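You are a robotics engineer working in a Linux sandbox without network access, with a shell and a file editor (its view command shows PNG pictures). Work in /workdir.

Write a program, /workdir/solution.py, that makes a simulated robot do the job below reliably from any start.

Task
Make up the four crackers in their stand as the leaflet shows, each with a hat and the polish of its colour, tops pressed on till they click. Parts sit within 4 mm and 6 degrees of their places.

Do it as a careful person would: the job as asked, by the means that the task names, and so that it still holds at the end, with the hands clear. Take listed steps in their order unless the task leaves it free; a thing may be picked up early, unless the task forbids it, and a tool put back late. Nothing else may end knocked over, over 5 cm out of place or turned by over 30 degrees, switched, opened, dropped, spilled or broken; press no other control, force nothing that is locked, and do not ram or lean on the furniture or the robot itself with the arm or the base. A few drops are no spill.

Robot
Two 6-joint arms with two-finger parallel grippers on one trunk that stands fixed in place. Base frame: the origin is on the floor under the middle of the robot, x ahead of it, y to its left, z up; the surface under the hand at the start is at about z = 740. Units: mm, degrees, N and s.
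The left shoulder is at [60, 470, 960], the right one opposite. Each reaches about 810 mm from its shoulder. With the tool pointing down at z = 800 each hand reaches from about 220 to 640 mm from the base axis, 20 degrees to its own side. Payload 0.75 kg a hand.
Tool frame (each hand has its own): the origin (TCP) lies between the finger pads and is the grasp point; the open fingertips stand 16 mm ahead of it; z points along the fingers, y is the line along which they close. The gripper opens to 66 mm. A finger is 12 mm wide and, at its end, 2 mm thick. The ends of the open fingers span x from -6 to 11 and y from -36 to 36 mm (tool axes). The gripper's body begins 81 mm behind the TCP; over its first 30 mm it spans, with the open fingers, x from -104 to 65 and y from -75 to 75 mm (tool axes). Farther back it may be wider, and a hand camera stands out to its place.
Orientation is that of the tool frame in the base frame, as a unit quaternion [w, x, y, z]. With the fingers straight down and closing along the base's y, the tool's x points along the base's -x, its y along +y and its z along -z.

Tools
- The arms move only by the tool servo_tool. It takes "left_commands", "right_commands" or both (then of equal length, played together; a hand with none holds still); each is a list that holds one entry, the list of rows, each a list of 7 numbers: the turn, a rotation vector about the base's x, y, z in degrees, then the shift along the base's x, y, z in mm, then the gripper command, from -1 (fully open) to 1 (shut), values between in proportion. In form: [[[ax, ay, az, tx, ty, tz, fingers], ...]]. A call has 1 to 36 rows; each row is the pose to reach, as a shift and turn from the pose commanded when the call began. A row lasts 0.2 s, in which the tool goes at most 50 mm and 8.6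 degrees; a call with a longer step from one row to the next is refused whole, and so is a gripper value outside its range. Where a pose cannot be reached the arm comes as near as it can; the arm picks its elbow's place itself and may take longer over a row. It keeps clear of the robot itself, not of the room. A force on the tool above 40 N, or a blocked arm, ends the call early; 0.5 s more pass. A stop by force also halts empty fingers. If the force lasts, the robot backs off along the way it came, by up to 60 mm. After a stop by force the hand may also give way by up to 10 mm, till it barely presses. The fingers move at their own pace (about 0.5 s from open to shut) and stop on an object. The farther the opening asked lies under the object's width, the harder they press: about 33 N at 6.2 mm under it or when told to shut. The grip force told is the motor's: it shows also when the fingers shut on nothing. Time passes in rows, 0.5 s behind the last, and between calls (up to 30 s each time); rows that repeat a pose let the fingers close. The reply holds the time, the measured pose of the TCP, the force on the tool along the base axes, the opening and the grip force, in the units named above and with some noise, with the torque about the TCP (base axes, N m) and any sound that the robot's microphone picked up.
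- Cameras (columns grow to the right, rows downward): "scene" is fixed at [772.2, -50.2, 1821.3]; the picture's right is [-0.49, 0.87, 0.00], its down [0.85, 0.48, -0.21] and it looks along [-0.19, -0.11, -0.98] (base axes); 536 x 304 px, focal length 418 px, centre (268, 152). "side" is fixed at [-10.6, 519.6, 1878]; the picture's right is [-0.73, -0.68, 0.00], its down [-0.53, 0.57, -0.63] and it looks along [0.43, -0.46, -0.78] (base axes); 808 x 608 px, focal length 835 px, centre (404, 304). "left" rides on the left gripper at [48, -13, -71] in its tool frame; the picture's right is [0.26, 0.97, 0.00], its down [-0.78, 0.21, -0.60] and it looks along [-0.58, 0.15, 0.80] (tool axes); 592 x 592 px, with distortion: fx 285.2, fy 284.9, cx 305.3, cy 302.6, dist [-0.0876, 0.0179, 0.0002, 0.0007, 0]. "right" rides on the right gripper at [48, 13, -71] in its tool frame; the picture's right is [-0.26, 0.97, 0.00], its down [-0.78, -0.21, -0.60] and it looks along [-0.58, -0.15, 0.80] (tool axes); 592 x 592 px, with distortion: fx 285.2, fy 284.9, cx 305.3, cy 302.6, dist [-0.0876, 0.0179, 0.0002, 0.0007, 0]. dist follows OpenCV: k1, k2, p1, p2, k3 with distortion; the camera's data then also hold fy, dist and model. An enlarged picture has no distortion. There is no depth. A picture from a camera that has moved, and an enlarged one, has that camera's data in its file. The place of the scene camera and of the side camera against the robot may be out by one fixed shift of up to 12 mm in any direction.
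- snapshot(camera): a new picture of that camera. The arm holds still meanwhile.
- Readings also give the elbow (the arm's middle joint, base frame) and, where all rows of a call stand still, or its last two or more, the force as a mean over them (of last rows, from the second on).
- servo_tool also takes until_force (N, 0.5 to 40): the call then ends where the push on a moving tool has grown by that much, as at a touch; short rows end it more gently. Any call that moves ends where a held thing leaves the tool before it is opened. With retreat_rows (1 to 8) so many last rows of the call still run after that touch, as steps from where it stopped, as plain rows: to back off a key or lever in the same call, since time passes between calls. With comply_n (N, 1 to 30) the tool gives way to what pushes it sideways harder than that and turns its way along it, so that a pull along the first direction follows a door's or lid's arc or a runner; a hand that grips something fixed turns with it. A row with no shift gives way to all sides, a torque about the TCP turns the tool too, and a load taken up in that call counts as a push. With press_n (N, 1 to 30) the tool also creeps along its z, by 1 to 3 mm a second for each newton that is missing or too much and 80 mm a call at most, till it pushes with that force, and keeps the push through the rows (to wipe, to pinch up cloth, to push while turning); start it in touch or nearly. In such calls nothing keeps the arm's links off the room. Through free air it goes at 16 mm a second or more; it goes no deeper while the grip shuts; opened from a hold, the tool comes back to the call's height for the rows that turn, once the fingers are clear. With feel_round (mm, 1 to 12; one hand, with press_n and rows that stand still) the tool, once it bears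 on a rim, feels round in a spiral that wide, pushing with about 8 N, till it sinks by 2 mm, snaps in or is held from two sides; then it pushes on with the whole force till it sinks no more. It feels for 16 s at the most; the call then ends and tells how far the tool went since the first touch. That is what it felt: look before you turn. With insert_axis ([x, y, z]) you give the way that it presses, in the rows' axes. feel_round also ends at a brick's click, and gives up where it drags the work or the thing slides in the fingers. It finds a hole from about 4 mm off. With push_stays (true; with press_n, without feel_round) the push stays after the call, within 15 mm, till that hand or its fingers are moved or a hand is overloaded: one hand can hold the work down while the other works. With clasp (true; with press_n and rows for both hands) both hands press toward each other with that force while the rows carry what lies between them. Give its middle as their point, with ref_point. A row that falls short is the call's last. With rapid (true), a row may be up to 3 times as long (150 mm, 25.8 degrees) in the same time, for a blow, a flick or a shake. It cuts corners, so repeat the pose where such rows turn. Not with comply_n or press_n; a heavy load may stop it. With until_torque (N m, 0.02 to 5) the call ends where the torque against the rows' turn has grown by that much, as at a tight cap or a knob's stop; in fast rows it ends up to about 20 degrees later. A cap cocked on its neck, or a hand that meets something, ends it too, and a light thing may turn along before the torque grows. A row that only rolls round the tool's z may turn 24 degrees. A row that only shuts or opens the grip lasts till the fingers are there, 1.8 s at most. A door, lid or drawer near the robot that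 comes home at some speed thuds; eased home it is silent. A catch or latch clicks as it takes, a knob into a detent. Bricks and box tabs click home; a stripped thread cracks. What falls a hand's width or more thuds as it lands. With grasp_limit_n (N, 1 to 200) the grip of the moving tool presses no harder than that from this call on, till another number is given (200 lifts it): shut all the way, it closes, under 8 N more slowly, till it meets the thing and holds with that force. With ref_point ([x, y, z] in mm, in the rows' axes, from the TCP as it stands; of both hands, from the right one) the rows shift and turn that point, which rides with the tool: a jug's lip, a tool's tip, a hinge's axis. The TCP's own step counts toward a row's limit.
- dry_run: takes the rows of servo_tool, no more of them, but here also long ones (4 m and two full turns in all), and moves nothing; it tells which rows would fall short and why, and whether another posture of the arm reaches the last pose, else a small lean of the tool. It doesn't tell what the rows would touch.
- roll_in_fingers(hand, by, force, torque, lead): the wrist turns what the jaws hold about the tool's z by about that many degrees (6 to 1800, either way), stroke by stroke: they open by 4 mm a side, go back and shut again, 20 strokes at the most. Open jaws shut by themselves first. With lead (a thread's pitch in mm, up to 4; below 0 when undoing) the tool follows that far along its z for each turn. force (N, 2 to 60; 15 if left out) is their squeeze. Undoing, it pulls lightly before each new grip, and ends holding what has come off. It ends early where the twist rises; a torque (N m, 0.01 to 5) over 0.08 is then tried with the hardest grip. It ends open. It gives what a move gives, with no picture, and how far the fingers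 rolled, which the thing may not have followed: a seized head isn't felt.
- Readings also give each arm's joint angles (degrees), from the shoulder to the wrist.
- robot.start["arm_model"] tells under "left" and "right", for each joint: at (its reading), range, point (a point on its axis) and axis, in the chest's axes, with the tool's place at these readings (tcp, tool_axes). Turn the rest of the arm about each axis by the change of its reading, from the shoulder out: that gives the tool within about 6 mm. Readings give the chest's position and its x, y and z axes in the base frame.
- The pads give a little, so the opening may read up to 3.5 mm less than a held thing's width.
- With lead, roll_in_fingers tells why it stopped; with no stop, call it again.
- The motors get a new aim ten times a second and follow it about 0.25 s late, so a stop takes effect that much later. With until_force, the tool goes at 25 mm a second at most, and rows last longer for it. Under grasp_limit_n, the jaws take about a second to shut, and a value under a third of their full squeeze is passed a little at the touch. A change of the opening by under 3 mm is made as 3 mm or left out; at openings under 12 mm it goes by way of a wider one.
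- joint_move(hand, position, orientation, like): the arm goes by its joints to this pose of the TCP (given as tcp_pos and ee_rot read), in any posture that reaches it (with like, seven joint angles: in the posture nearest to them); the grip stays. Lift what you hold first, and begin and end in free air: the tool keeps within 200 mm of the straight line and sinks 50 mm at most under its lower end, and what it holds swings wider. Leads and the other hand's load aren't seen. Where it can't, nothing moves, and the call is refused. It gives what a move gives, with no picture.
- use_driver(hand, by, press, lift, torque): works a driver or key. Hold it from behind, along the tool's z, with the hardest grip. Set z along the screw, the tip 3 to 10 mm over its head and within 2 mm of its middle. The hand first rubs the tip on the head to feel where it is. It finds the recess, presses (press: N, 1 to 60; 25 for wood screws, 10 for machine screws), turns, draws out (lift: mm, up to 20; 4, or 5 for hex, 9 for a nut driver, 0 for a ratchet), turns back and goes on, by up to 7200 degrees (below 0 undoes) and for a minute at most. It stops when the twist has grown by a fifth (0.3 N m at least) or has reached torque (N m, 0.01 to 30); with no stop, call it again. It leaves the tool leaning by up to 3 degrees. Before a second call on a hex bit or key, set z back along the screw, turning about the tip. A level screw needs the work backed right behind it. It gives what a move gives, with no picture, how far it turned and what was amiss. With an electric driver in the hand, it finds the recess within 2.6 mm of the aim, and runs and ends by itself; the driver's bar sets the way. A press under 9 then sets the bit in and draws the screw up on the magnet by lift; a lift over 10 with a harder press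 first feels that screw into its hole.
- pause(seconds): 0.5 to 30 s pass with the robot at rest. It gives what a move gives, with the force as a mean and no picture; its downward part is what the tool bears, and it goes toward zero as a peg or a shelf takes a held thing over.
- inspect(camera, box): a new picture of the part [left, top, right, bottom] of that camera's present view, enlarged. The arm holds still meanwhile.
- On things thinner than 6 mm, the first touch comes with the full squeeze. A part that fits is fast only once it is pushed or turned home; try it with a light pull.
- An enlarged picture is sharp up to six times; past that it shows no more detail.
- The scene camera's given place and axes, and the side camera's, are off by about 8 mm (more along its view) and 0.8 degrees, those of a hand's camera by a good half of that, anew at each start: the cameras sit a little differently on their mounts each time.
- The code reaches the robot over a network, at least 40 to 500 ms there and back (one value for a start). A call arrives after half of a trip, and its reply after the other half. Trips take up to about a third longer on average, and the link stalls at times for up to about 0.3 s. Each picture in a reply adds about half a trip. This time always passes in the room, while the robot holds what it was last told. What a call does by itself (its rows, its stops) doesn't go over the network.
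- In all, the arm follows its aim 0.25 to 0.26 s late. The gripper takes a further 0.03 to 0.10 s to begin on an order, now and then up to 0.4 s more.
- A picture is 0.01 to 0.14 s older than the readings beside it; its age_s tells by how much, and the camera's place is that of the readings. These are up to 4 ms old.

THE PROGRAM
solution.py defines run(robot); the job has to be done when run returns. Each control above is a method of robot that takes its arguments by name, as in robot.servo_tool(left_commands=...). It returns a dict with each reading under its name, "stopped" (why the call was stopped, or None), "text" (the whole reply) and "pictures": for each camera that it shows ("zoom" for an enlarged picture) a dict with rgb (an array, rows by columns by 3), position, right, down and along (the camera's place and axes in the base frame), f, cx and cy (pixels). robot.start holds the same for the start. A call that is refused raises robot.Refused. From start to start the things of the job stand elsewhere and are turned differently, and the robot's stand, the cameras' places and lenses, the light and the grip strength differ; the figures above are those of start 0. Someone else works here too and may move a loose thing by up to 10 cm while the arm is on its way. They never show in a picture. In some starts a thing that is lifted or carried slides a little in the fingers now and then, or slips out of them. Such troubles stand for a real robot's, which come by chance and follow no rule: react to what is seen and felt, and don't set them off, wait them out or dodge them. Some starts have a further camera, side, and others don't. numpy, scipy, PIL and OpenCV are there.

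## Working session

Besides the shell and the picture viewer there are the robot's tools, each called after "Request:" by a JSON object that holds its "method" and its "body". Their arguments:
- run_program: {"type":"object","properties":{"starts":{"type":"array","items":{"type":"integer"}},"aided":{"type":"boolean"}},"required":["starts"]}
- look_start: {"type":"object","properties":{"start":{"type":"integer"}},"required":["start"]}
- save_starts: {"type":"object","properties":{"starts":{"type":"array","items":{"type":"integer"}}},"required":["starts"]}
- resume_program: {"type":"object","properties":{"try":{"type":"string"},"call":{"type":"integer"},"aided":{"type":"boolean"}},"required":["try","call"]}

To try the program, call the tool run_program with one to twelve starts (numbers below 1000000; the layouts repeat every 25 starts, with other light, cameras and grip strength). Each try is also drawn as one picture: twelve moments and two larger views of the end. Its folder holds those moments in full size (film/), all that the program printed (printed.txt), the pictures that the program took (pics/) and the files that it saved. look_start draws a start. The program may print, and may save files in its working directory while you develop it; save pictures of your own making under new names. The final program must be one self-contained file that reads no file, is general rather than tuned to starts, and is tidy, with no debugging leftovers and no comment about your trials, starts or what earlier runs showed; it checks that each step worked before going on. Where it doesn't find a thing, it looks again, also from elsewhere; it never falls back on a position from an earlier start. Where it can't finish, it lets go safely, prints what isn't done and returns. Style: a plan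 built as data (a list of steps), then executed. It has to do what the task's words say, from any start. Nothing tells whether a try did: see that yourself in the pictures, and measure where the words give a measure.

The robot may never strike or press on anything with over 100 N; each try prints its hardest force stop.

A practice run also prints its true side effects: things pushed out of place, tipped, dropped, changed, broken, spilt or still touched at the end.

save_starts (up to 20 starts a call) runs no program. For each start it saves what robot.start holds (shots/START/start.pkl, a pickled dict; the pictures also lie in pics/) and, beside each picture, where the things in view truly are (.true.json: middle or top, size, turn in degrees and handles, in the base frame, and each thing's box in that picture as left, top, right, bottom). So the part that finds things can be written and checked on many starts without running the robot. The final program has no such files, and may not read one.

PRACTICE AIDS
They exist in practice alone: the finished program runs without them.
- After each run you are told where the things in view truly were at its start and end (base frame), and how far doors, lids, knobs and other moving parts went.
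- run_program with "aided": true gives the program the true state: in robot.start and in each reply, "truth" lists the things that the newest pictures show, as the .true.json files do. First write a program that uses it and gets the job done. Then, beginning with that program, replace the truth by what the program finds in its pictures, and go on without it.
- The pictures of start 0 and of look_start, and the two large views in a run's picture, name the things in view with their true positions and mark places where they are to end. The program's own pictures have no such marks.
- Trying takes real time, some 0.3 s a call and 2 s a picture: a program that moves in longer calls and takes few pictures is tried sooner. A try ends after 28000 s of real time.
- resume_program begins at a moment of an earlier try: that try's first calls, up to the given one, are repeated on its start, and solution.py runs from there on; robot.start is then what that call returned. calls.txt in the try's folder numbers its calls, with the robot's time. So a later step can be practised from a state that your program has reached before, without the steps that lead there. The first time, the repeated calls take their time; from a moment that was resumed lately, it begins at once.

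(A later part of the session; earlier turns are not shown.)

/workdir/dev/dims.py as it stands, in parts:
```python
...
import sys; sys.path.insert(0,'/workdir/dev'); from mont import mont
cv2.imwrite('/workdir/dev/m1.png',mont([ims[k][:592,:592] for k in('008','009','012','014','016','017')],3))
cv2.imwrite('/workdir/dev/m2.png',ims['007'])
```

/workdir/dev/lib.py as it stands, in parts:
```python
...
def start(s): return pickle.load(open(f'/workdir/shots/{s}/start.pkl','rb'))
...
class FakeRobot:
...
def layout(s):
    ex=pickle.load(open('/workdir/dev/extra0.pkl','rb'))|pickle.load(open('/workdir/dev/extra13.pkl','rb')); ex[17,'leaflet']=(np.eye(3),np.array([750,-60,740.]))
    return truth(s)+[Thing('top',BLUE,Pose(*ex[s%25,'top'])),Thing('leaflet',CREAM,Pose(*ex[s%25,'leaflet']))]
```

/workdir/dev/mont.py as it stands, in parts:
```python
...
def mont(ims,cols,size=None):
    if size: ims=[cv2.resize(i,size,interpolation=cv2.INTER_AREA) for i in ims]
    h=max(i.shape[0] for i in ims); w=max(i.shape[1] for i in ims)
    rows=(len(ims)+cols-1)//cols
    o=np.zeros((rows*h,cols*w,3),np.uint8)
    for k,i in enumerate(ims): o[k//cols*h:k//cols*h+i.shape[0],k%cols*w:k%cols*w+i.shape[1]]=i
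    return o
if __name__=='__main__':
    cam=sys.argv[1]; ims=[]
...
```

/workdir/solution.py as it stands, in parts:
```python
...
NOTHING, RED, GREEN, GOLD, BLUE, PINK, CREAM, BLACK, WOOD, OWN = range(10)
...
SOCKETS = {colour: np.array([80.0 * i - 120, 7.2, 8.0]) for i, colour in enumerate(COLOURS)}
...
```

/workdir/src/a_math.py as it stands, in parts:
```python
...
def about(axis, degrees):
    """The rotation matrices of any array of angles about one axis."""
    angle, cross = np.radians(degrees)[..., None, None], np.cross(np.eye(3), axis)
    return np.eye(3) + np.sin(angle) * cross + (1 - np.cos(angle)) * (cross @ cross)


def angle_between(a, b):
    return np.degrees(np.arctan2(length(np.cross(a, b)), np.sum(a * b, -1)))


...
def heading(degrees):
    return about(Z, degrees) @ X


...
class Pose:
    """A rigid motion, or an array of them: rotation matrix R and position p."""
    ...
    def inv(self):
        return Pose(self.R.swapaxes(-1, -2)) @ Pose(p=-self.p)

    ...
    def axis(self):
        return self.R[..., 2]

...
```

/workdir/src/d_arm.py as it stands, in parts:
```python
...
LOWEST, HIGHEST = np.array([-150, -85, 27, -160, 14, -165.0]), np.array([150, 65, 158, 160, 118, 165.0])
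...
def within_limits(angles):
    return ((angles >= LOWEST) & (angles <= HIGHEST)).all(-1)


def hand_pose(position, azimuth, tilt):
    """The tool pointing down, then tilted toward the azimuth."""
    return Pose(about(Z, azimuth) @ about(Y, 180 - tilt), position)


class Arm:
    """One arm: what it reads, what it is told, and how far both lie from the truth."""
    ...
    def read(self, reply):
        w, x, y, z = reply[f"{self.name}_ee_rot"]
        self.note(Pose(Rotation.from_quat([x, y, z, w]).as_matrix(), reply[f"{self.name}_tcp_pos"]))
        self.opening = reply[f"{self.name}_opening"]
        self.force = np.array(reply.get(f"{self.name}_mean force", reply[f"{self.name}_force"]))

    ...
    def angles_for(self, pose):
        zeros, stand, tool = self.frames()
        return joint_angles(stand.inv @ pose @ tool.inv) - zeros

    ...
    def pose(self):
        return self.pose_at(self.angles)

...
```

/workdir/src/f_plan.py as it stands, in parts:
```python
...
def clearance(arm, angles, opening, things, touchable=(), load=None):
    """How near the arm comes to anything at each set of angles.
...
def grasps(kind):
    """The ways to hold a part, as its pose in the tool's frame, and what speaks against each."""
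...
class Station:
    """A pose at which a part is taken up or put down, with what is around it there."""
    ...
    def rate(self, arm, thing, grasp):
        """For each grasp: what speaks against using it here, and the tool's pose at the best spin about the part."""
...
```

```bash
cd /workdir; cat src/f_plan.py; cat dev/plan1.py dev/lib.py dev/build.sh dev/m.py
```

```text
# ------------------------------------------------------------------------------------ planning


@dataclass(frozen=True)
class Handling:
    """How a kind of part is held, and how it goes into its host. Heights in the host count from its origin."""

    bites: tuple  # heights on the part at which it may be gripped
    width: float  # its width there
    squeeze: float
    host: str
    seat: float  # where its lower end comes to rest in the host
    mouth: float  # where it enters the host
    clear: float  # what it has to pass over on its way there
    drop: float  # how far over its seat it is let go, so that the fingers stay off the host


HANDLING = {"base": Handling((77,), 48, 12, "stand", 0, 26, 26, 0),
            "hat": Handling((41,), 32, 8, "base", 66, 102, 102, 9),
            "polish": Handling((58,), 14, 12, "hat", 0, 48, 48, 4),
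            "top": Handling((36, 102), 48, 14, "base", 88.7, 102, 132, 0)}
BITE = np.array([3.0, 0, 8])  # the point between the pads that goes on a part's axis
BACK_OFF, LIFT, HOVER = 55.0, 35.0, 14.0


def packed(low, high, radius=11.0):
    """Spheres that cover the faces of a box."""
    axes = [np.linspace(a + 0.7 * radius, b - 0.7 * radius, int((b - a) / (1.9 * radius)) + 1) for a, b in zip(low, high)]
    return [(*point, radius) for point in itertools.product(*axes) if any(v in (a[0], a[-1]) for v, a in zip(point, axes))]


HAND_BODY = np.array(packed((-20, -76, -104), (20, 76, -75)) + packed((-115, -27, -142), (-58, 27, -92))
                     + packed((-42, -26, -140), (22, 26, -100)) + [(0, 0, z, 34) for z in (-150, -175, -200)])
CAMERA_BODY = np.array([(52, -13, -82, 17), (38, -10, -92, 13), (24, -6, -100, 13)])
FINGER_SKIN = np.vstack([np.linspace(FINGER[i], FINGER[j], 6) for i, j in ((0, 3), (2, 4), (1, 6), (2, 8))]
                        + [FINGER[5:], FINGER[[5, 6, 7]] / 2 + FINGER[[8, 7, 8]] / 2])


def part_spheres(thing):
    """Small spheres on a part's skin, in its own frame."""
    heights = np.linspace(4, thing.height - 4, int(thing.height / 16) + 2)
    return np.array([(*(heading(a) * (thing.radius - 4) + h * Z), 4.5) for a in range(0, 360, 30) for h in heights])


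def gaps(centres, radii, things, table=True):
    """For each row of spheres, how near it comes to the table and the things (40 at the most)."""
    gap = np.minimum((centres[..., 2] - radii).min(1) - TABLE if table else np.full(len(centres), 40.0), 40)
    for thing in things:
        near = np.nonzero(((centres - thing.middle) ** 2).sum(-1) < (thing.shape.reach + 25 + radii) ** 2)
        np.minimum.at(gap, near[0], distance(thing, centres[near]) - radii[near[1]])
    return gap


def clearance(arm, angles, opening, things, touchable=(), load=None):
    """How near the arm comes to anything at each set of angles.

    The fingers and the load, a part given in the tool's frame, may touch the touchable things.
    """
    tool, (elbow, wrist, _, _) = arm.pose_at(angles), links(angles + arm.errors[:6])
    body = np.vstack([HAND_BODY, CAMERA_BODY * [1, arm.side, 1, 1]])
    forearm = arm.shoulder + wrist[:, None] + (elbow - wrist)[:, None] * np.linspace(0.1, 0.8, 6)[:, None]
    gap = gaps(np.hstack([tool(body[:, :3]), forearm]), np.r_[body[:, 3], np.full(6, 42)], things)
    skin = np.vstack([(FINGER_SKIN + opening / 2 * Y) * [1, side, 1] for side in (1, -1)])
    others = [thing for thing in things if thing not in touchable]
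    gap = np.minimum(gap, gaps(tool(skin), np.zeros(len(skin)), others))
    if load:
        spheres = part_spheres(load)
        gap = np.minimum(gap, gaps(tool(load.pose(spheres[:, :3])), spheres[:, 3], others))
    return gap


def route(arm, goal, things):
    """A path of joint angles to the goal that keeps clear of the things, going up and in where it has to."""
    load = arm.held and arm.held.at(arm.grasp)

    def room(a, b):
        return clearance(arm, np.array([a, *between(a, b, 14)]), arm.grip, things, load=load)

    def detours(end):
        need = min(room(end, end).min() - 2, 16)
        vias = [np.clip(end + [0, -lift - 0.9 * fold, fold, 0, 0, 0], LOWEST - 10, HIGHEST + 5)
                for lift in (0, 5, 12, 22, 35) for fold in (0, 10, 25)]
        return [via for via in vias if (gap := room(end, via)).min() >= need and gap[-1] >= 22]

    def effort(path):
        return sum(np.abs((b - a) * [1, 1.5, 1, 0.3, 0.3, 0.2]).max() for a, b in zip([arm.angles, *path], path))

    for path in sorted(([a, b, goal] for a, b in itertools.product(detours(arm.angles), detours(goal))), key=effort):
        if room(*path[:2]).min() >= 22:
            return [b for a, b in zip([arm.angles, *path], path) if np.abs(b - a).max() > 0.01]
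    raise Trouble(f"the {arm.name} arm has no free way")


def grasps(kind):
    """The ways to hold a part, as its pose in the tool's frame, and what speaks against each."""
    ways = list(itertools.product(HANDLING[kind].bites, (0, 15, 30, 40, 48, 55, 62, 69, 76, 90, 105, 120, 135, 150), (0, 180)))
    ways = [way for way in ways if kind != "top" or way[0] > 60 or way[1] >= 40]
    bite, tilt, flip = np.array(ways, float).T
    poses = (hand_pose(np.outer(bite, Z), 0, tilt) @ Pose(about(Z, flip)) @ Pose(p=-BITE)).inv
    return poses, 0.8 * (flip > 0) + 0.6 * (bite > 100) + (tilt / 90) ** 2


def wide_enough(kind):
    return min(HANDLING[kind].width + 18, WIDE_OPEN)


@dataclass
class Station:
    """A pose at which a part is taken up or put down, with what is around it there."""

    pose: Pose
    around: list
    hosts: tuple = ()
    rise: float = LIFT  # how far straight up it has to go from there

    def rate(self, arm, thing, grasp):
        """For each grasp: what speaks against using it here, and the tool's pose at the best spin about the part."""
        spins = Pose(about(Z, np.arange(0, 360, 7.5)))
        tools = self.pose @ spins[None] @ grasp.inv[:, None]
        stops = np.stack([arm.angles_for(tools.shifted(shift)) for shift in (0, -BACK_OFF * tools.axis, self.rise * Z)], 2)
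        able = within_limits(stops).all(2) & (np.ptp(stops, axis=2).max(2) < 50) & (tools.axis[..., 2] < -0.1)
        strain = np.maximum((LOWEST + [0, 0, 20, 60, 18, 20] - stops) / [9, 9, 20, 60, 14, 20], 0) ** 2
        strain += np.maximum((stops - HIGHEST + [0, 0, 25, 60, 15, 20]) / [9, 9, 20, 60, 15, 20], 0) ** 2
        cost, here = np.full(able.shape, np.inf), thing.at(self.pose)
        if able.any():
            gap = clearance(arm, stops[able].reshape(-1, 6), wide_enough(thing.kind), [*self.around, here], [here, *self.hosts])
            gap = gap.reshape(-1, 3).min(1)
            cost[able] = np.where(gap > 2, strain[able].sum(2).max(1) + (np.maximum(16 - gap, 0) / 7) ** 2, np.inf)
        best = cost.argmin(1)
        return cost.min(1), tools[np.arange(len(best)), best]


@dataclass
class Carry:
    """One arm takes a part from one station to another; pick and place are the tool's poses."""

    arm: Arm
    grasp: Pose
    pick: Pose
    place: Pose
    goal: Station
    cost: float


class Planner:
    """Finds the carries that take one part to its goal, by way of free places on the table if need be."""

    RELAY = 4.0

    def __init__(self, arms, thing, around):
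        self.arms, self.thing, self.around = arms, thing, around
        self.grasps, self.costs = grasps(thing.kind)
        self.ratings = {}

    def rated(self, station):
        if id(station) not in self.ratings:
            self.ratings[id(station)] = station, [station.rate(arm, self.thing, self.grasps) for arm in self.arms]
        return self.ratings[id(station)][1]

    def carry(self, source, goal):
        options = []
        for arm, (at_source, picks), (at_goal, places) in zip(self.arms, self.rated(source), self.rated(goal)):
            costs = at_source + at_goal + self.costs
            k = costs.argmin()
            options.append(Carry(arm, self.grasps[k], picks[k], places[k], goal, costs[k]))
        return min(options, key=lambda carry: carry.cost)

    def free_places(self, count, lying=False):
        """Stations on the table, the roomy ones and those within easy reach first."""
        grid = np.stack(np.meshgrid(np.arange(290.0, 620, 15), np.arange(-600.0, 400, 15), [TABLE + 20]), -1).reshape(-1, 3)
        room = np.min([distance(thing, grid) for thing in self.around], 0) - (self.thing.height / 2 if lying else self.thing.radius)
        far = np.array([length(grid - arm.shoulder) for arm in self.arms])
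        merit = np.minimum(room, 70) - np.maximum(far.max(0) - 650, 0) / 8 - np.maximum(far.min(0) - 600, 0) / 3
        points = []
        for k in np.argsort(-merit):
            if room[k] > 18 and len(points) < count and all(length(grid[k] - point) > 70 for point in points):
                points.append(grid[k])
        ways = resting_ways(self.thing)
        return [Station(way.shifted(point * [1, 1, 0]), self.around) for point in points for way in (ways[1::4] if lying else ways[:1])]

    def plan(self, goal):
        """The cheapest chain of carries, as (cost, carries)."""
        source, relays = Station(self.thing.pose, self.around), []

        def chain(*stations):
            carries = [self.carry(a, b) for a, b in zip(stations, stations[1:])]
            return sum(carry.cost + self.RELAY for carry in carries) - self.RELAY, carries

        best = chain(source, goal)
        if not all(np.isfinite([cost.min() for cost, _ in self.rated(end)]).any() for end in (source, goal)):
            return best
        for lying, bearable in ((False, 6), (True, 14))[:1 + self.thing.lying]:
            for relay in self.free_places(3 if lying else 10, lying):
                if best[0] > bearable + 0.3 * len(relays):
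                    relays.append(relay)
                    best = min(best, chain(source, relay, goal), key=lambda option: option[0])
        if best[0] > 20:
            best = min(best, *[chain(source, a, b, goal) for a, b in itertools.permutations(relays, 2)], key=lambda option: option[0])
        return best
exec(open('/workdir/dev/lib.py').read())
r=FakeRobot(0); arms=[Arm(r,'left',1),Arm(r,'right',-1)]
def tiltof(c): return int(round(angle_between(c.grasp.axis,-Z)))
for s in map(int,sys.argv[1:]):
    T=layout(s); stand=[t for t in T if t.kind=='stand'][0]; t0=time.time(); out=[]
    order=sorted(COLOURS,key=lambda c:-min(length(stand.pose(SOCKETS[c])-a.shoulder) for a in arms)); done={}
    for kind in PARTS:
        H=HANDLING[kind]
        for c in order:
            host=stand.pose@Pose(p=SOCKETS[c]) if kind=='base' else done[H.host,c].pose
            seat=host@Pose(p=H.seat*Z)
            cand=[t for t in T if t.kind==kind and (t.colour==c or kind=='hat') and t not in done.values()]
            t=min(cand,key=lambda t:length(t.middle-seat.p)); around=[x for x in T if x is not t]
            hosts=[stand]+[v for (k,cc),v in done.items() if cc==c]
            cost,cs=Planner(arms,t,around).plan(Station(seat.shifted(H.drop*Z),around,hosts,H.clear-H.seat-H.drop+HOVER))
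            out.append(f"{kind[0]}{COLOURS[c][:2]}:{cost:.0f}"+''.join(f"{x.arm.name[0].upper()}{tiltof(x)}{'f' if x.grasp.axis[0]>0.01 else ''}" for x in cs if np.isfinite(cost)))
            t.pose=seat; done[kind,c]=t
    print(s,'%.0fs'%(time.time()-t0),' '.join(out),flush=True)
import glob,json,pickle,sys,time,os
for f in sorted(glob.glob('/workdir/src/*.py')): exec(compile(open(f).read(),f,'exec'))
sys.path.insert(0,'/workdir/dev'); from mont import mont
np.set_printoptions(precision=2,suppress=True,linewidth=200)
CN={v:k for k,v in COLOURS.items()}
def loadpng(png):
    p=json.load(open(png[:-4]+'.json')); p['rgb']=cv2.imread(png)[:,:,::-1].copy(); return View.of(p)
def start(s): return pickle.load(open(f'/workdir/shots/{s}/start.pkl','rb'))
def mk(t):
    w=t['name'].split(); kind=w[-1]; c=CN.get(w[0],PINK if kind=='hat' else WOOD); H=SHAPES[kind].high[2]
    R=swing(Z,heading(t['yaw'])) if t['tilt']>45 else turn([0,0,t['yaw']]) if kind=='stand' else np.eye(3)
    return Thing(kind,c,Pose(R,np.array(t['centre'])-R[:,2]*H/2))
def truth(s):
    th={}
    for f in glob.glob(f'/workdir/shots/{s%25}/pics/*.true.json'):
        for t in json.load(open(f))['things']: th[(t['name'],tuple(t['centre']))]=t
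    return [mk(th[k]) for k in sorted(th)]
def overlay(view,cam,things,sc=1,im=None,col=(0,255,255),others=()):
    if im is None:
        im=view.image.astype(np.uint8)[:,:,::-1].copy()
        if sc!=1: im=cv2.resize(im,None,fx=sc,fy=sc,interpolation=cv2.INTER_CUBIC)
    for t in things:
        o=Outline(view,cam,t,[x for x in list(things)+list(others) if x is not t],spacing=2.5/sc)
        if len(o):
            for u in (o.drawn(view,cam,t.pose)[0]+.5)*sc:
                if 0<=u[0]<im.shape[1] and 0<=u[1]<im.shape[0]: im[int(u[1]),int(u[0])]=col
    return im
def readpose(r,h): q=r[h+'_ee_rot']; return Pose(Rotation.from_quat([*q[1:],q[0]]).as_matrix(),r[h+'_tcp_pos'])
def allthings():
    return [Thing('leaflet',CREAM,Pose()),Thing('stand',WOOD,Pose())]+[Thing(k,PINK if k=='hat' else c,Pose()) for k in PARTS for c in COLOURS]
class FakeRobot:
    def __init__(s,n): s.start=start(n)
def layout(s):
    ex=pickle.load(open('/workdir/dev/extra0.pkl','rb'))|pickle.load(open('/workdir/dev/extra13.pkl','rb')); ex[17,'leaflet']=(np.eye(3),np.array([750,-60,740.]))
    return truth(s)+[Thing('top',BLUE,Pose(*ex[s%25,'top'])),Thing('leaflet',CREAM,Pose(*ex[s%25,'leaflet']))]
#!/bin/bash
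# dev/build.sh [extra files]: src/*.py (+ extras) -> solution.py
cd /workdir; cat src/*.py "$@" > solution.py; python -m py_compile solution.py
import sys,cv2
sys.path.insert(0,'/workdir/dev')
from mont import mont
out,cols=sys.argv[1],int(sys.argv[2]); fs=sys.argv[3:]
sc=1
if fs[0].startswith('x'): sc=float(fs[0][1:]); fs=fs[1:]
ims=[]
for f in fs:
    i=cv2.imread(f)
    if i is None: continue
    if sc!=1: i=cv2.resize(i,None,fx=sc,fy=sc,interpolation=cv2.INTER_AREA if sc<1 else cv2.INTER_CUBIC)
    cv2.putText(i,f.split('/')[-1][:-4],(3,14),0,0.5,(0,255,255),1); ims.append(i)
cv2.imwrite(out,mont(ims,cols))
```

View /workdir/start0/pics/000_side.png

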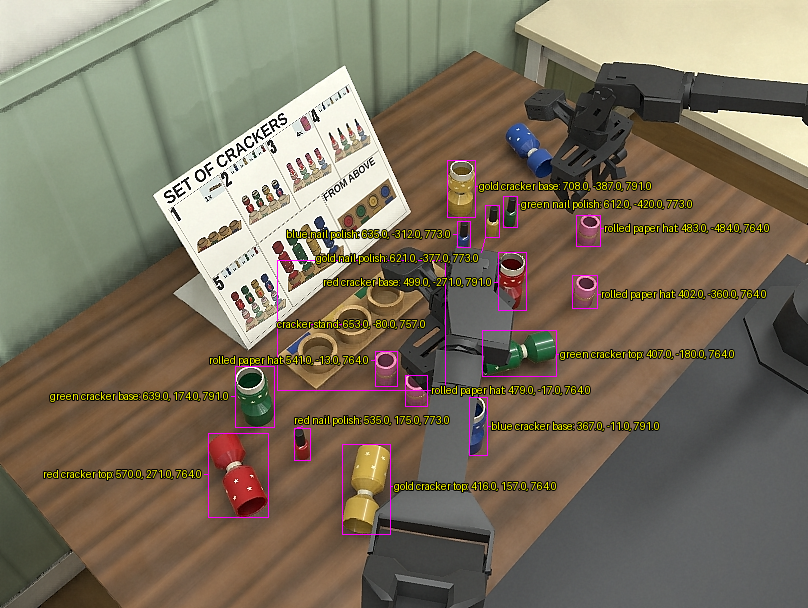

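```bash
cd /workdir; export OMP_NUM_THREADS=1 OPENBLAS_NUM_THREADS=1; (timeout 550 python dev/plan1.py 2 3 4 5 6 7 8 9 10 11 12 > /tmp/p1.txt 2>&1 &  timeout 550 python dev/plan1.py 13 14 15 16 17 18 19 20 21 22 23 24 > /tmp/p2.txt 2>&1; wait); cat /tmp/p1.txt /tmp/p2.txt
```

```text
2 4s bre:4R15L40 bgr:4L55 bgo:0R30 bbl:0R40 hre:0L40 hgr:0R40 hgo:0R30 hbl:4L0R15 pre:0L48 pgr:0R40 pgo:0R30 pbl:0R15 tre:0L48 tgr:0R48 tgo:5L55R48 tbl:2R76
3 4s bre:5R15L62 bgr:4L0R40 bgo:0R30 bbl:0R15 hre:1L55 hgr:0R40 hgo:0R30 hbl:0R15 pre:1L69 pgr:0R48 pgo:0R30 pbl:0R15 tre:1L69 tgr:2R76 tgo:0R48 tbl:0R48
4 4s bre:6R15L55 bgr:4L0R48 bgo:0R30 bbl:4L0R15 hre:1L62 hgr:0R48 hgo:0R30 hbl:0R15 pre:1L69 pgr:0R48 pgo:0R30 pbl:4L0R15 tre:1L69 tgr:1R48 tgo:2L76 tbl:0R48
5 4s bbl:1L55 bgo:0R15 bgr:inf bre:0R30 hbl:0R30 hgo:inf hgr:0R0 hre:0R30 pbl:0R40 pgo:0R15 pgr:0R15 pre:0R0 tbl:2R76 tgo:4R55f tgr:0R48 tre:5L48R48
6 4s bgo:0R40 bbl:0R30 bgr:0L30 bre:0L30 hgo:0L40 hbl:0R30 hgr:0L30 hre:4R15L15 pgo:0R40 pbl:1L55 pgr:0L30 pre:4L30f tgo:1L62f tbl:0R48 tgr:5R48L48 tre:1L76
7 4s bre:0R30 bbl:4L15R30 bgr:0R30 bgo:1R15 hre:0L48 hbl:0R30 hgr:0R30 hgo:2R48 pre:0R30 pbl:0R30 pgr:0R30 pgo:0R30 tre:inf tbl:inf tgr:2R69 tgo:6L48R30
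8 10s bre:0R30 bgr:0R15 bgo:0R0 bbl:1R55 hre:inf hgr:0R15 hgo:0R15 hbl:0R30 pre:0R30 pgr:0R15 pgo:1R30 pbl:0R0 tre:1R62 tgr:1R48 tgo:6L90R62 tbl:7R120R62
9 9s bre:0R40 bgr:0R30 bgo:0R15 bbl:inf hre:0L40 hgr:0R30 hgo:0R15 hbl:4L40R15 pre:0R40 pgr:0R30 pgo:0R15 pbl:0R0 tre:11L120fR55 tgr:inf tgo:7L69R48 tbl:3R69
10 12s bre:1R55 bgr:0R0 bgo:0R0 bbl:0R0 hre:0R30 hgr:0R15 hgo:0R15 hbl:4L30R0 pre:0R15 pgr:0R15 pgo:0R30 pbl:0R0 tre:1R48 tgr:0R48 tgo:6L90R48 tbl:9R90R48
11 4s bre:6R0L76 bgr:4L0R48 bgo:0R30 bbl:0R15 hre:1L62 hgr:0R48 hgo:0R30 hbl:0R15 pre:1L69 pgr:4L30R48 pgo:0R30 pbl:4L15R15 tre:1L69 tgr:1R55 tgo:1R48 tbl:0R48
12 5s bgr:0L40 bre:2R69 bgo:0R30 bbl:4L15R15 hgr:0R30 hre:0L30 hgo:0R40 hbl:0R30 pgr:0R30 pre:0L30 pgo:0R30 pbl:0R40 tgr:0R48 tre:0L48 tgo:5L48R48 tbl:1R48
13 5s bbl:inf bgo:0R15 bgr:0R0 bre:0R0 hbl:0L55 hgo:0L30 hgr:0R0 hre:0R30 pbl:0L30 pgo:0R30 pgr:0R15 pre:0R0 tbl:0R48 tgo:1L69 tgr:1R48 tre:1R69
14 8s bgr:0L48 bre:4R0L30 bgo:0R15 bbl:4L15R0 hgr:0R30 hre:0L30 hgo:0R15 hbl:4L0R15 pgr:0L40 pre:0L30 pgo:0R30 pbl:0R15 tgr:0R48 tre:7L105L48 tgo:1R55 tbl:2R76f
15 5s bre:0R40 bgr:inf bgo:0R15 bbl:0R40 hre:0R40 hgr:0R30 hgo:0R15 hbl:4L15R0 pre:0R40 pgr:0R30 pgo:0R15 pbl:4L0R15 tre:1L69 tgr:1R69 tgo:5L62R48 tbl:0R55
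16 8s bre:0R30 bgr:0R15 bgo:0R15 bbl:inf hre:0R30 hgr:0R30 hgo:0R15 hbl:0R0 pre:0R40 pgr:0R30 pgo:inf pbl:0R48 tre:1L62 tgr:2R62f tgo:6L105R69 tbl:1R62
17 7s bgr:inf bre:4R0L30 bgo:0R30 bbl:0R15 hgr:0L40 hre:0L30 hgo:0R30 hbl:0R15 pgr:0R40 pre:0L30 pgo:0R30 pbl:0R15 tgr:5R76f tre:7L120L76 tgo:5L48R48 tbl:0R48
18 4s bre:0R30 bgr:0R15 bgo:0R15 bbl:4L15R0 hre:0R40 hgr:0R30 hgo:0R30 hbl:0R0 pre:0R40 pgr:0R30 pgo:0R30 pbl:inf tre:3L48 tgr:1R62 tgo:1R48 tbl:0R55
19 5s bbl:0R48 bgo:0R30 bgr:0R15 bre:0R15 hbl:0R48 hgo:0R30 hgr:4L15R15 hre:0R15 pbl:0R48 pgo:0R40 pgr:0R15 pre:0R0 tbl:0R48 tgo:6L62R48 tgr:0R48 tre:inf
20 7s bbl:0L48 bgo:2R69 bgr:0L15 bre:0L0 hbl:0R30 hgo:inf hgr:4R15L15 hre:4R0L15 pbl:0R30 pgo:0R48 pgr:0L15 pre:0L15 tbl:2R76f tgo:5L76 tgr:6R105L69 tre:2L76
21 7s bre:0R30 bgr:0R15 bgo:0R0 bbl:inf hre:0R40 hgr:2R30 hgo:0R15 hbl:0R15 pre:0R30 pgr:3R69 pgo:0R15 pbl:3R30 tre:8L120R48 tgr:0R48 tgo:1R48 tbl:0R48
22 4s bgr:0R40 bre:0R48 bgo:0R30 bbl:4L40R30 hgr:1L62 hre:0L30 hgo:0R30 hbl:0R30 pgr:0R40 pre:0L40 pgo:0R40 pbl:0R40 tgr:0R48 tre:1L48 tgo:6L48R48 tbl:1R62
23 4s bbl:inf bgo:0R30 bgr:4L30R30 bre:0R15 hbl:0R40 hgo:0R30 hgr:0R30 hre:6L55R30 pbl:0R40 pgo:0R30 pgr:0R30 pre:4L0R30 tbl:0R48 tgo:5L55R48 tgr:0R48 tre:5L48R48
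24 4s bgr:0L48 bre:0R40 bgo:4R15L30 bbl:0L15 hgr:0L55 hre:0R40 hgo:0L40 hbl:4R0L30 pgr:0L55 pre:4L0R48 pgo:4R15L40 pbl:0L30 tgr:1R69 tre:5L48R48 tgo:0L48 tbl:inf
```

```bash
cd /workdir; cat > dev/lay.py <<'E'
exec(open('/workdir/dev/lib.py').read())
BGR={RED:(40,40,220),GREEN:(40,160,40),GOLD:(30,190,230),BLUE:(220,80,30),PINK:(190,120,255),WOOD:(80,130,170),CREAM:(200,200,200)}
def draw(T,title='',sc=0.42):
    im=np.full((int(640*sc),int(1100*sc),3),255,np.uint8)
    px=lambda p:np.stack([(450-p[...,1])*sc,(920-p[...,0])*sc],-1)
    for sh in ([60,470],[60,-470]):
        for r in (600,700): cv2.circle(im,tuple(px(np.array(sh,float)).astype(int)),int(r*sc),(225,225,225),1)
    for t in sorted(T,key=lambda t:t.kind in PARTS):
        if t.kind in PARTS:
            pts=np.array([heading(a)*t.radius+h*Z for a in range(0,360,20) for h in (0,t.height)])
        else: pts=np.vstack([s.corners for s in t.shape.solids[:1]])
        h=cv2.convexHull((px(t.pose(pts))*16).astype(np.int32)); cv2.fillConvexPoly(im,h,BGR[t.colour],cv2.LINE_AA,4)
        if t.kind=='top': cv2.circle(im,tuple(px(t.pose(10*Z)).astype(int)),3,(255,255,255),-1)
        if t.kind=='stand':
            for c,a in SOCKETS.items(): cv2.circle(im,tuple(px(t.pose(a)).astype(int)),int(28*sc),BGR[c],1,cv2.LINE_AA)
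    cv2.putText(im,title,(3,16),0,0.55,(0,0,0),1); cv2.rectangle(im,(0,0),(im.shape[1]-1,im.shape[0]-1),(0,0,0))
    return im
if __name__=='__main__':
    cv2.imwrite('/workdir/dev/m1.png',mont([draw(layout(int(a.split(':')[0])),a) for a in sys.argv[1:]],3))
E
python dev/lay.py 1:tbl 5:bgr,hgo 7:tre,tbl 8:hre 9:bbl,tgr 13:bbl 15:bgr 16:bbl,pgo 17:bgr 18:pbl 19:tre 20:hgo 21:bbl 23:bbl 24:tbl
```

```text
(no output)
```

View /workdir/dev/m1.png

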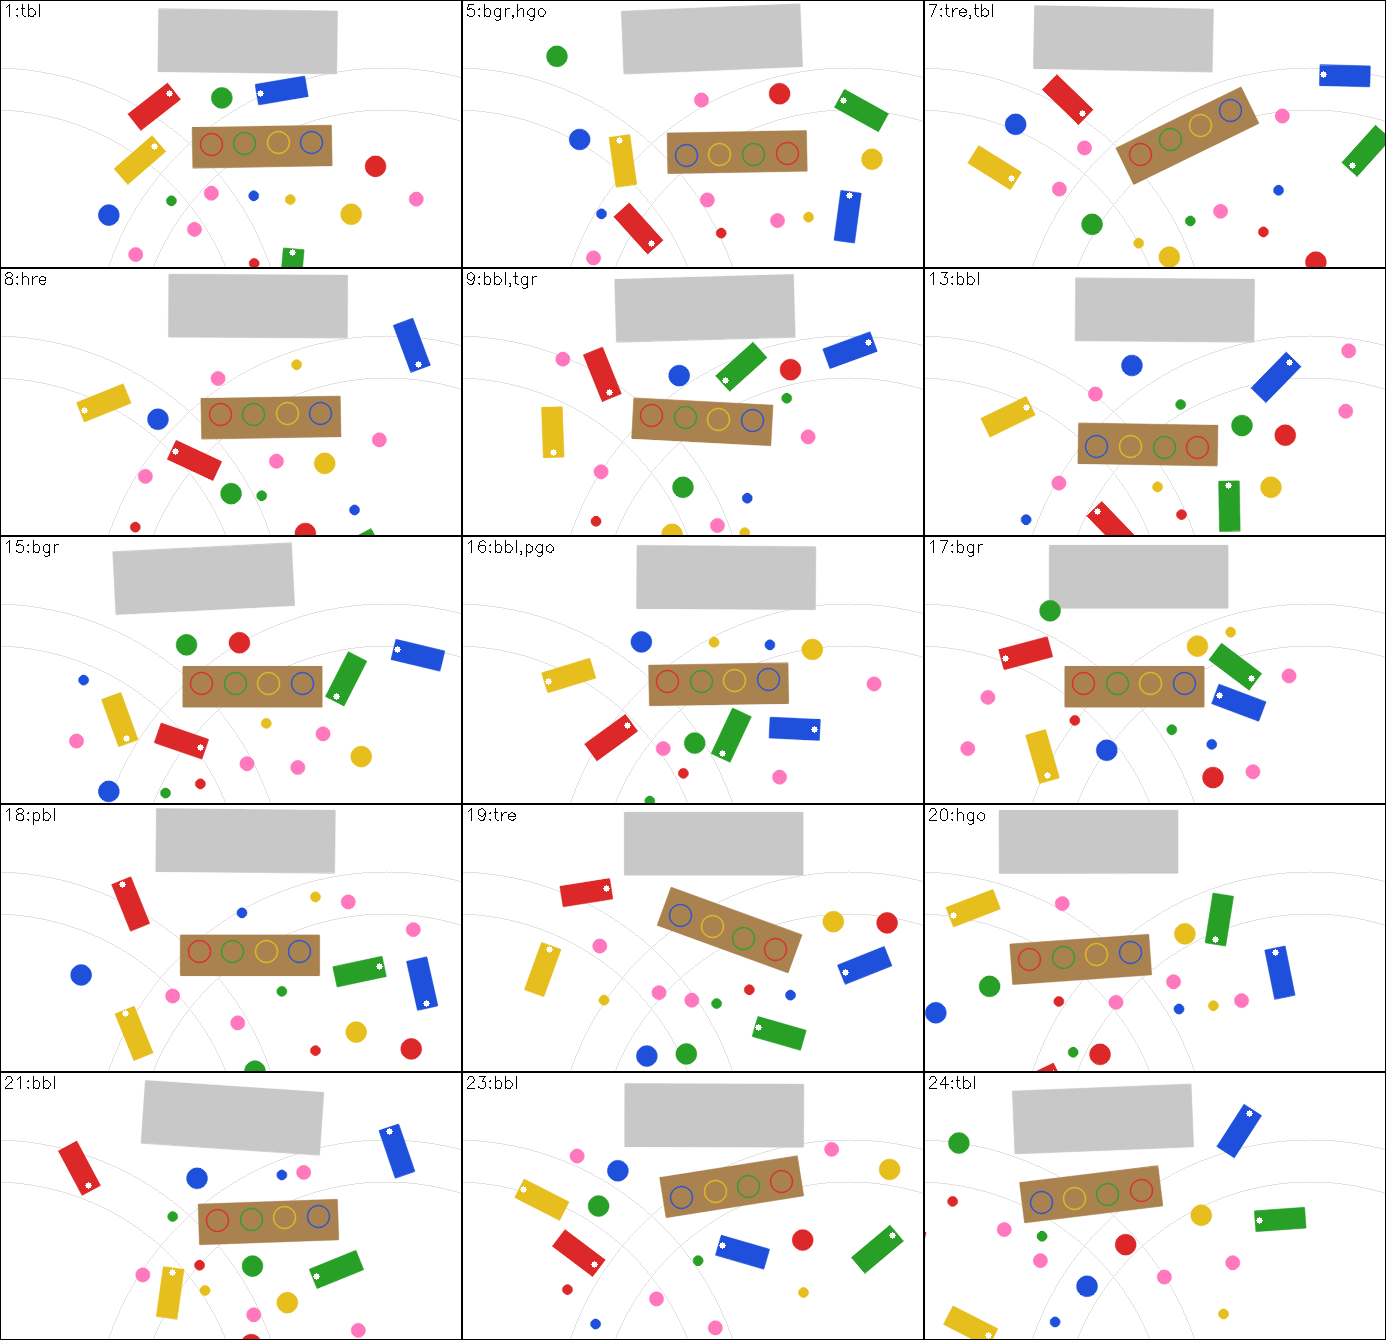

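```bash
cd /workdir; cat > /tmp/t.py <<'E'
exec(open('/workdir/dev/lib.py').read())
s=start(0)
for j in s['arm_model']['left']['joints'] if 'joints' in s['arm_model']['left'] else [s['arm_model']['left']]: print(j)
print(s.keys())
for n in range(0,40,4): print(n,start(n)['chest position'])
E
python /tmp/t.py; cat dev/x_ramp.py; ls runs
```

```text
{'at': [54.03, 27.6, 0.01, 55.35, 0.04, 97.85, 53.89], 'range': [[-175.0, 175.0], [-104.0, 70.0], [0.0, 0.0], [2.0, 178.0], [-175.0, 175.0], [-105.0, 126.0], [-175.0, 175.0]], 'point': [[60.0, 470.0, -48.0], [60.0, 470.0, 0.0], [60.0, 470.0, 0.0], [172.6, 314.8, 238.3], [289.2, 154.2, 262.8], [347.5, 73.8, 275.1], [346.6, 75.0, 170.3]], 'axis': [[0.0, 0.0, -1.0], [0.8093, 0.5874, 0.0], [0.0, 0.0, 0.0], [0.8093, 0.5874, 0.0], [-0.583, 0.8032, -0.1226], [0.8093, 0.5873, -0.0007], [0.0088, -0.0111, 0.9999]], 'slides': [False, False, False, False, False, False, False], 'tcp': [345.9, 76.1, 75.3], 'tool_axes': [[-1.0, 0.0016, 0.0081], [0.0017, 0.9999, 0.011], [-0.008, 0.0111, -0.9999]]}
dict_keys(['stopped', 'text', 'clock', 'left_tcp_pos', 'left_ee_rot', 'left_force', 'left_moment', 'left_opening', 'left_finger_force', 'left_joint angles', 'left_elbow', 'right_tcp_pos', 'right_ee_rot', 'right_force', 'right_moment', 'right_opening', 'right_finger_force', 'right_joint angles', 'right_elbow', 'chest position', 'chest axes', 'pictures', 'arm_model'])
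0 [0.1, -0.1, 960.0]
4 [-0.1, -0.1, 960.0]
8 [-0.1, 0.1, 960.1]
12 [0.0, -0.1, 960.1]
16 [0.1, 0.1, 960.1]
20 [0.1, -0.0, 960.2]
24 [0.2, 0.1, 959.9]
28 [0.2, -0.0, 960.0]
32 [-0.0, 0.1, 959.9]
36 [-0.0, -0.2, 959.8]


import pickle
np.set_printoptions(precision=2,suppress=True,linewidth=200)
def run(robot):
    log=[]
    arms=[Arm(robot,'left',1),Arm(robot,'right',-1)]
    arms[0].follow([arms[0].angles_for(hand_pose([300,640,1080],35,10))])
    a=arms[1]; q=a.angles_for(hand_pose([560,-250,980],20,25)); a.follow([q]); a.follow([q])
    def rec(tag,aims):
        r=a.send(aims); log.append((tag,r['clock'],a.aim.copy(),a.angles.copy(),a.reading.p.copy()))
    q0=a.aim.copy()
    for k in range(12): rec('still',[q0])
    for k in range(30): rec('sh',[q0+[0,.1*(k+1),0,0,0,0]])
    q0=a.aim.copy()
    for k in range(25): rec('waist',[q0+[.04*(k+1),0,0,0,0,0]])
    q0=a.aim.copy()
    for k in range(25): rec('wrist',[q0+[0,0,0,0,.1*(k+1),0]])
    q0=a.aim.copy()
    for k in range(20): rec('back',[q0+np.array([.6,1.5,-1,1,1,1.])*(k%2-.5)*2.2]); 
    for k in range(20): rec('back2',[q0+np.array([.6,1.5,-1,1,1,1.])*(k%2-.5)*2.2]*4); 
    pickle.dump(log,open('log.pkl','wb'))
002_start1
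004_start0
005_start0
005_start2
006_start0
006_start3
007_start0
007_start11
008_start2
009_start2
010_start0
011_start1
011_start10
012_start1
013_start1
014_start1
```

```bash
cd /workdir; cat > /tmp/t.py <<'E'
exec(open('/workdir/dev/lib.py').read())
r=FakeRobot(0); arms=[Arm(r,'left',1),Arm(r,'right',-1)]
def best(s,kind,c,tag):
    T=layout(s); t=[x for x in T if x.kind==kind and x.colour==c][0]
    g,cost=grasps(kind); st=Station(t.pose,[x for x in T if x is not t]); out=[]
    for a in arms:
        cs,tools=st.rate(a,t,g); k=np.argmin(cs+cost)
        if np.isfinite(cs[k]): out.append(f"{a.name} n={np.isfinite(cs).sum()} cost {cs[k]:.1f} q={a.angles_for(tools[k]).round()} tilt {angle_between(g[k].axis,-Z):.0f} bite {g[k].inv(BITE)[2]:.0f}")
    print(s,t,t.middle,tag,out)
for tag in ('asis','sh68','back30','rise20'):
    if tag=='sh68': HIGHEST[1]=68
    if tag=='back30': BACK_OFF=30
    for s,k,c in ((5,'base',GREEN),(7,'top',RED),(7,'top',BLUE),(19,'top',RED),(24,'top',BLUE),(23,'base',BLUE),(13,'base',BLUE),(9,'base',BLUE),(9,'top',GREEN),(1,'top',BLUE),(18,'polish',BLUE),(16,'polish',GOLD)): best(s,k,c,tag)
    if tag=='back30': break
E
python /tmp/t.py
```

```text
5 green base [787. 225. 791.] asis []
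7 red top [684. 109. 764.] asis []
7 blue top [ 740.77 -551.    763.99] asis []
19 red top [710. 155. 764.] asis []
24 blue top [ 780.56 -299.33  763.98] asis []
23 blue base [686.  80. 791.] asis []
13 blue base [689. -44. 791.] asis []
9 blue base [665. -66. 791.] asis ['right n=6 cost 0.1 q=[ 39.  64.  41. -33.  33.  44.] tilt 48 bite 77']
9 green top [ 686. -214.  764.] asis []
1 blue top [ 705.74 -219.48  764.  ] asis []
18 blue polish [ 662. -125.  773.] asis ['right n=7 cost 0.0 q=[ 35.  61.  48. -29.  38.  45.] tilt 40 bite 58']
16 gold polish [ 668. -149.  773.] asis ['right n=8 cost 0.0 q=[ 34.  61.  48. -33.  41.  53.] tilt 40 bite 58']
5 green base [787. 225. 791.] sh68 []
7 red top [684. 109. 764.] sh68 []
7 blue top [ 740.77 -551.    763.99] sh68 []
19 red top [710. 155. 764.] sh68 ['left n=1 cost 4.0 q=[-14.  68.  44. -50.  41. -73.] tilt 48 bite 102']
24 blue top [ 780.56 -299.33  763.98] sh68 []
23 blue base [686.  80. 791.] sh68 []
13 blue base [689. -44. 791.] sh68 ['right n=2 cost 1.5 q=[ 38.  68.  42. -57.  16.  63.] tilt 62 bite 77']
9 blue base [665. -66. 791.] sh68 ['right n=8 cost 0.1 q=[ 39.  64.  41. -33.  33.  44.] tilt 48 bite 77']
9 green top [ 686. -214.  764.] sh68 ['right n=1 cost 2.8 q=[ 27.  68.  34. -12.  57. -97.] tilt 105 bite 36']
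1 blue top [ 705.74 -219.48  764.  ] sh68 []
18 blue polish [ 662. -125.  773.] sh68 ['right n=8 cost 0.0 q=[ 35.  61.  48. -29.  38.  45.] tilt 40 bite 58']
16 gold polish [ 668. -149.  773.] sh68 ['right n=8 cost 0.0 q=[ 34.  61.  48. -33.  41.  53.] tilt 40 bite 58']
5 green base [787. 225. 791.] back30 []
7 red top [684. 109. 764.] back30 []
7 blue top [ 740.77 -551.    763.99] back30 []
19 red top [710. 155. 764.] back30 ['left n=1 cost 4.0 q=[-14.  68.  44. -50.  41. -73.] tilt 48 bite 102']
24 blue top [ 780.56 -299.33  763.98] back30 []
23 blue base [686.  80. 791.] back30 []
13 blue base [689. -44. 791.] back30 ['right n=2 cost 1.6 q=[ 38.  68.  42. -57.  16.  63.] tilt 62 bite 77']
9 blue base [665. -66. 791.] back30 ['right n=8 cost 0.1 q=[ 39.  64.  41. -33.  33.  44.] tilt 48 bite 77']
9 green top [ 686. -214.  764.] back30 ['right n=1 cost 2.8 q=[ 27.  68.  34. -12.  57. -97.] tilt 105 bite 36']
1 blue top [ 705.74 -219.48  764.  ] back30 []
18 blue polish [ 662. -125.  773.] back30 ['right n=8 cost 0.0 q=[ 35.  61.  48. -29.  38.  45.] tilt 40 bite 58']
16 gold polish [ 668. -149.  773.] back30 ['right n=8 cost 0.0 q=[ 34.  61.  48. -33.  41.  53.] tilt 40 bite 58']
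```

```bash
cd /workdir; cat > /tmp/t.py <<'E'
exec(open('/workdir/dev/lib.py').read())
r=FakeRobot(0); arms=[Arm(r,'left',1),Arm(r,'right',-1)]
HIGHEST[1]=85; LOWEST[4]=10; LOWEST[2]=14
def best(s,kind,c):
    T=layout(s); t=[x for x in T if x.kind==kind and x.colour==c][0]
    bites={'top':(8,20,36,46,92,102,110),'base':(77,84,95)}[kind]
    ways=np.array(list(itertools.product(bites,range(20,165,4),(0,180))),float); bite,tilt,flip=ways.T
    g=(hand_pose(np.outer(bite, Z), 0, tilt) @ Pose(about(Z, flip)) @ Pose(p=-BITE)).inv
    tools=t.pose@Pose(about(Z,np.arange(0,360,3.)))[None]@g.inv[:,None]
    for a in arms:
        q=a.angles_for(tools); ok=within_limits(q)&(tools.axis[...,2]<-.1)&(q[...,1]<72)
        if not ok.any(): continue
        gap=clearance(a,q[ok],66,T,[t]); w=ways[np.nonzero(ok)[0]]; q=q[ok]; tl=tools[ok]
        for need in (3,8):
          m=gap>need
          if m.any():
            k=np.argmin(np.where(m,q[:,1],99)); print(s,t,a.name,'need',need,'q',q[k].round(1),'bite/tilt/flip',w[k],'gap %.0f'%gap[k],'roll %.0f'%np.degrees(np.arcsin(tl.R[k][2,1])),'down %.0f'%np.degrees(np.arcsin(tl.R[k][2,2])))
for s,k,c in ((5,'base',GREEN),(7,'top',RED),(7,'top',BLUE),(19,'top',RED),(24,'top',BLUE),(23,'base',BLUE),(13,'base',BLUE),(9,'top',GREEN),(1,'top',BLUE),(17,'base',GREEN),(8,'top',BLUE),(21,'top',RED),(21,'top',BLUE)): best(s,k,c)
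E
python /tmp/t.py
```

```text
5 green base left need 3 q [-20.8  66.3  43.7  51.7  10.1 124.9] bite/tilt/flip [ 95.  64. 180.] gap 32 roll 0 down -26
5 green base left need 8 q [-20.8  66.3  43.7  51.7  10.1 124.9] bite/tilt/flip [ 95.  64. 180.] gap 32 roll 0 down -26
19 red top left need 3 q [-15.6  67.6  41.  -33.9  43.7 -89. ] bite/tilt/flip [110.  56.   0.] gap 3 roll -21 down -51
24 blue top right need 3 q [ 23.4  68.9  40.6 -41.8  39.9  88.5] bite/tilt/flip [110.  48. 180.] gap 4 roll 18 down -45
23 blue base left need 3 q [ -27.1   60.9   49.5  -49.4   22.9 -120.9] bite/tilt/flip [ 95.  56. 180.] gap 4 roll 0 down -34
23 blue base left need 8 q [ -27.7   64.1   38.5  -27.2   34.3 -143.1] bite/tilt/flip [ 95.  48. 180.] gap 9 roll 0 down -42
13 blue base right need 3 q [  35.5   64.1   52.8 -148.8   10.2  151. ] bite/tilt/flip [95. 72.  0.] gap 40 roll 0 down -18
13 blue base right need 8 q [  35.5   64.1   52.8 -148.8   10.2  151. ] bite/tilt/flip [95. 72.  0.] gap 40 roll 0 down -18
9 green top right need 3 q [ 29.8  63.1  45.4 -17.8  48.8 -89.8] bite/tilt/flip [ 20. 108. 180.] gap 3 roll -21 down -63
17 green base left need 3 q [-24.4  62.6  47.6 -12.8  10.1  13.9] bite/tilt/flip [95. 60.  0.] gap 32 roll 0 down -30
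17 green base left need 8 q [-24.4  62.6  47.6 -12.8  10.1  13.9] bite/tilt/flip [95. 60.  0.] gap 32 roll 0 down -30
8 blue top right need 3 q [ -8.8  49.1  80.9  30.   10.  116.8] bite/tilt/flip [  8. 128. 180.] gap 5 roll 18 down -49
8 blue top right need 8 q [-11.3  49.7  80.9  59.6  14.7  89.8] bite/tilt/flip [  8. 132. 180.] gap 8 roll 12 down -47
21 red top left need 3 q [-27.1  51.3  73.9  42.7  26.6 -94.9] bite/tilt/flip [  8. 124.   0.] gap 3 roll -19 down -52
21 red top left need 8 q [-29.2  54.4  66.4  39.   38.5  93.1] bite/tilt/flip [  8. 124. 180.] gap 9 roll 10 down -55
21 blue top right need 3 q [ -6.3  48.1  83.5  55.8  10.1 -81.9] bite/tilt/flip [110.  48. 180.] gap 7 roll -12 down -47
21 blue top right need 8 q [-7.5 48.4 83.5 59.8 12.8 95.3] bite/tilt/flip [110.  48.   0.] gap 10 roll 9 down -47
```

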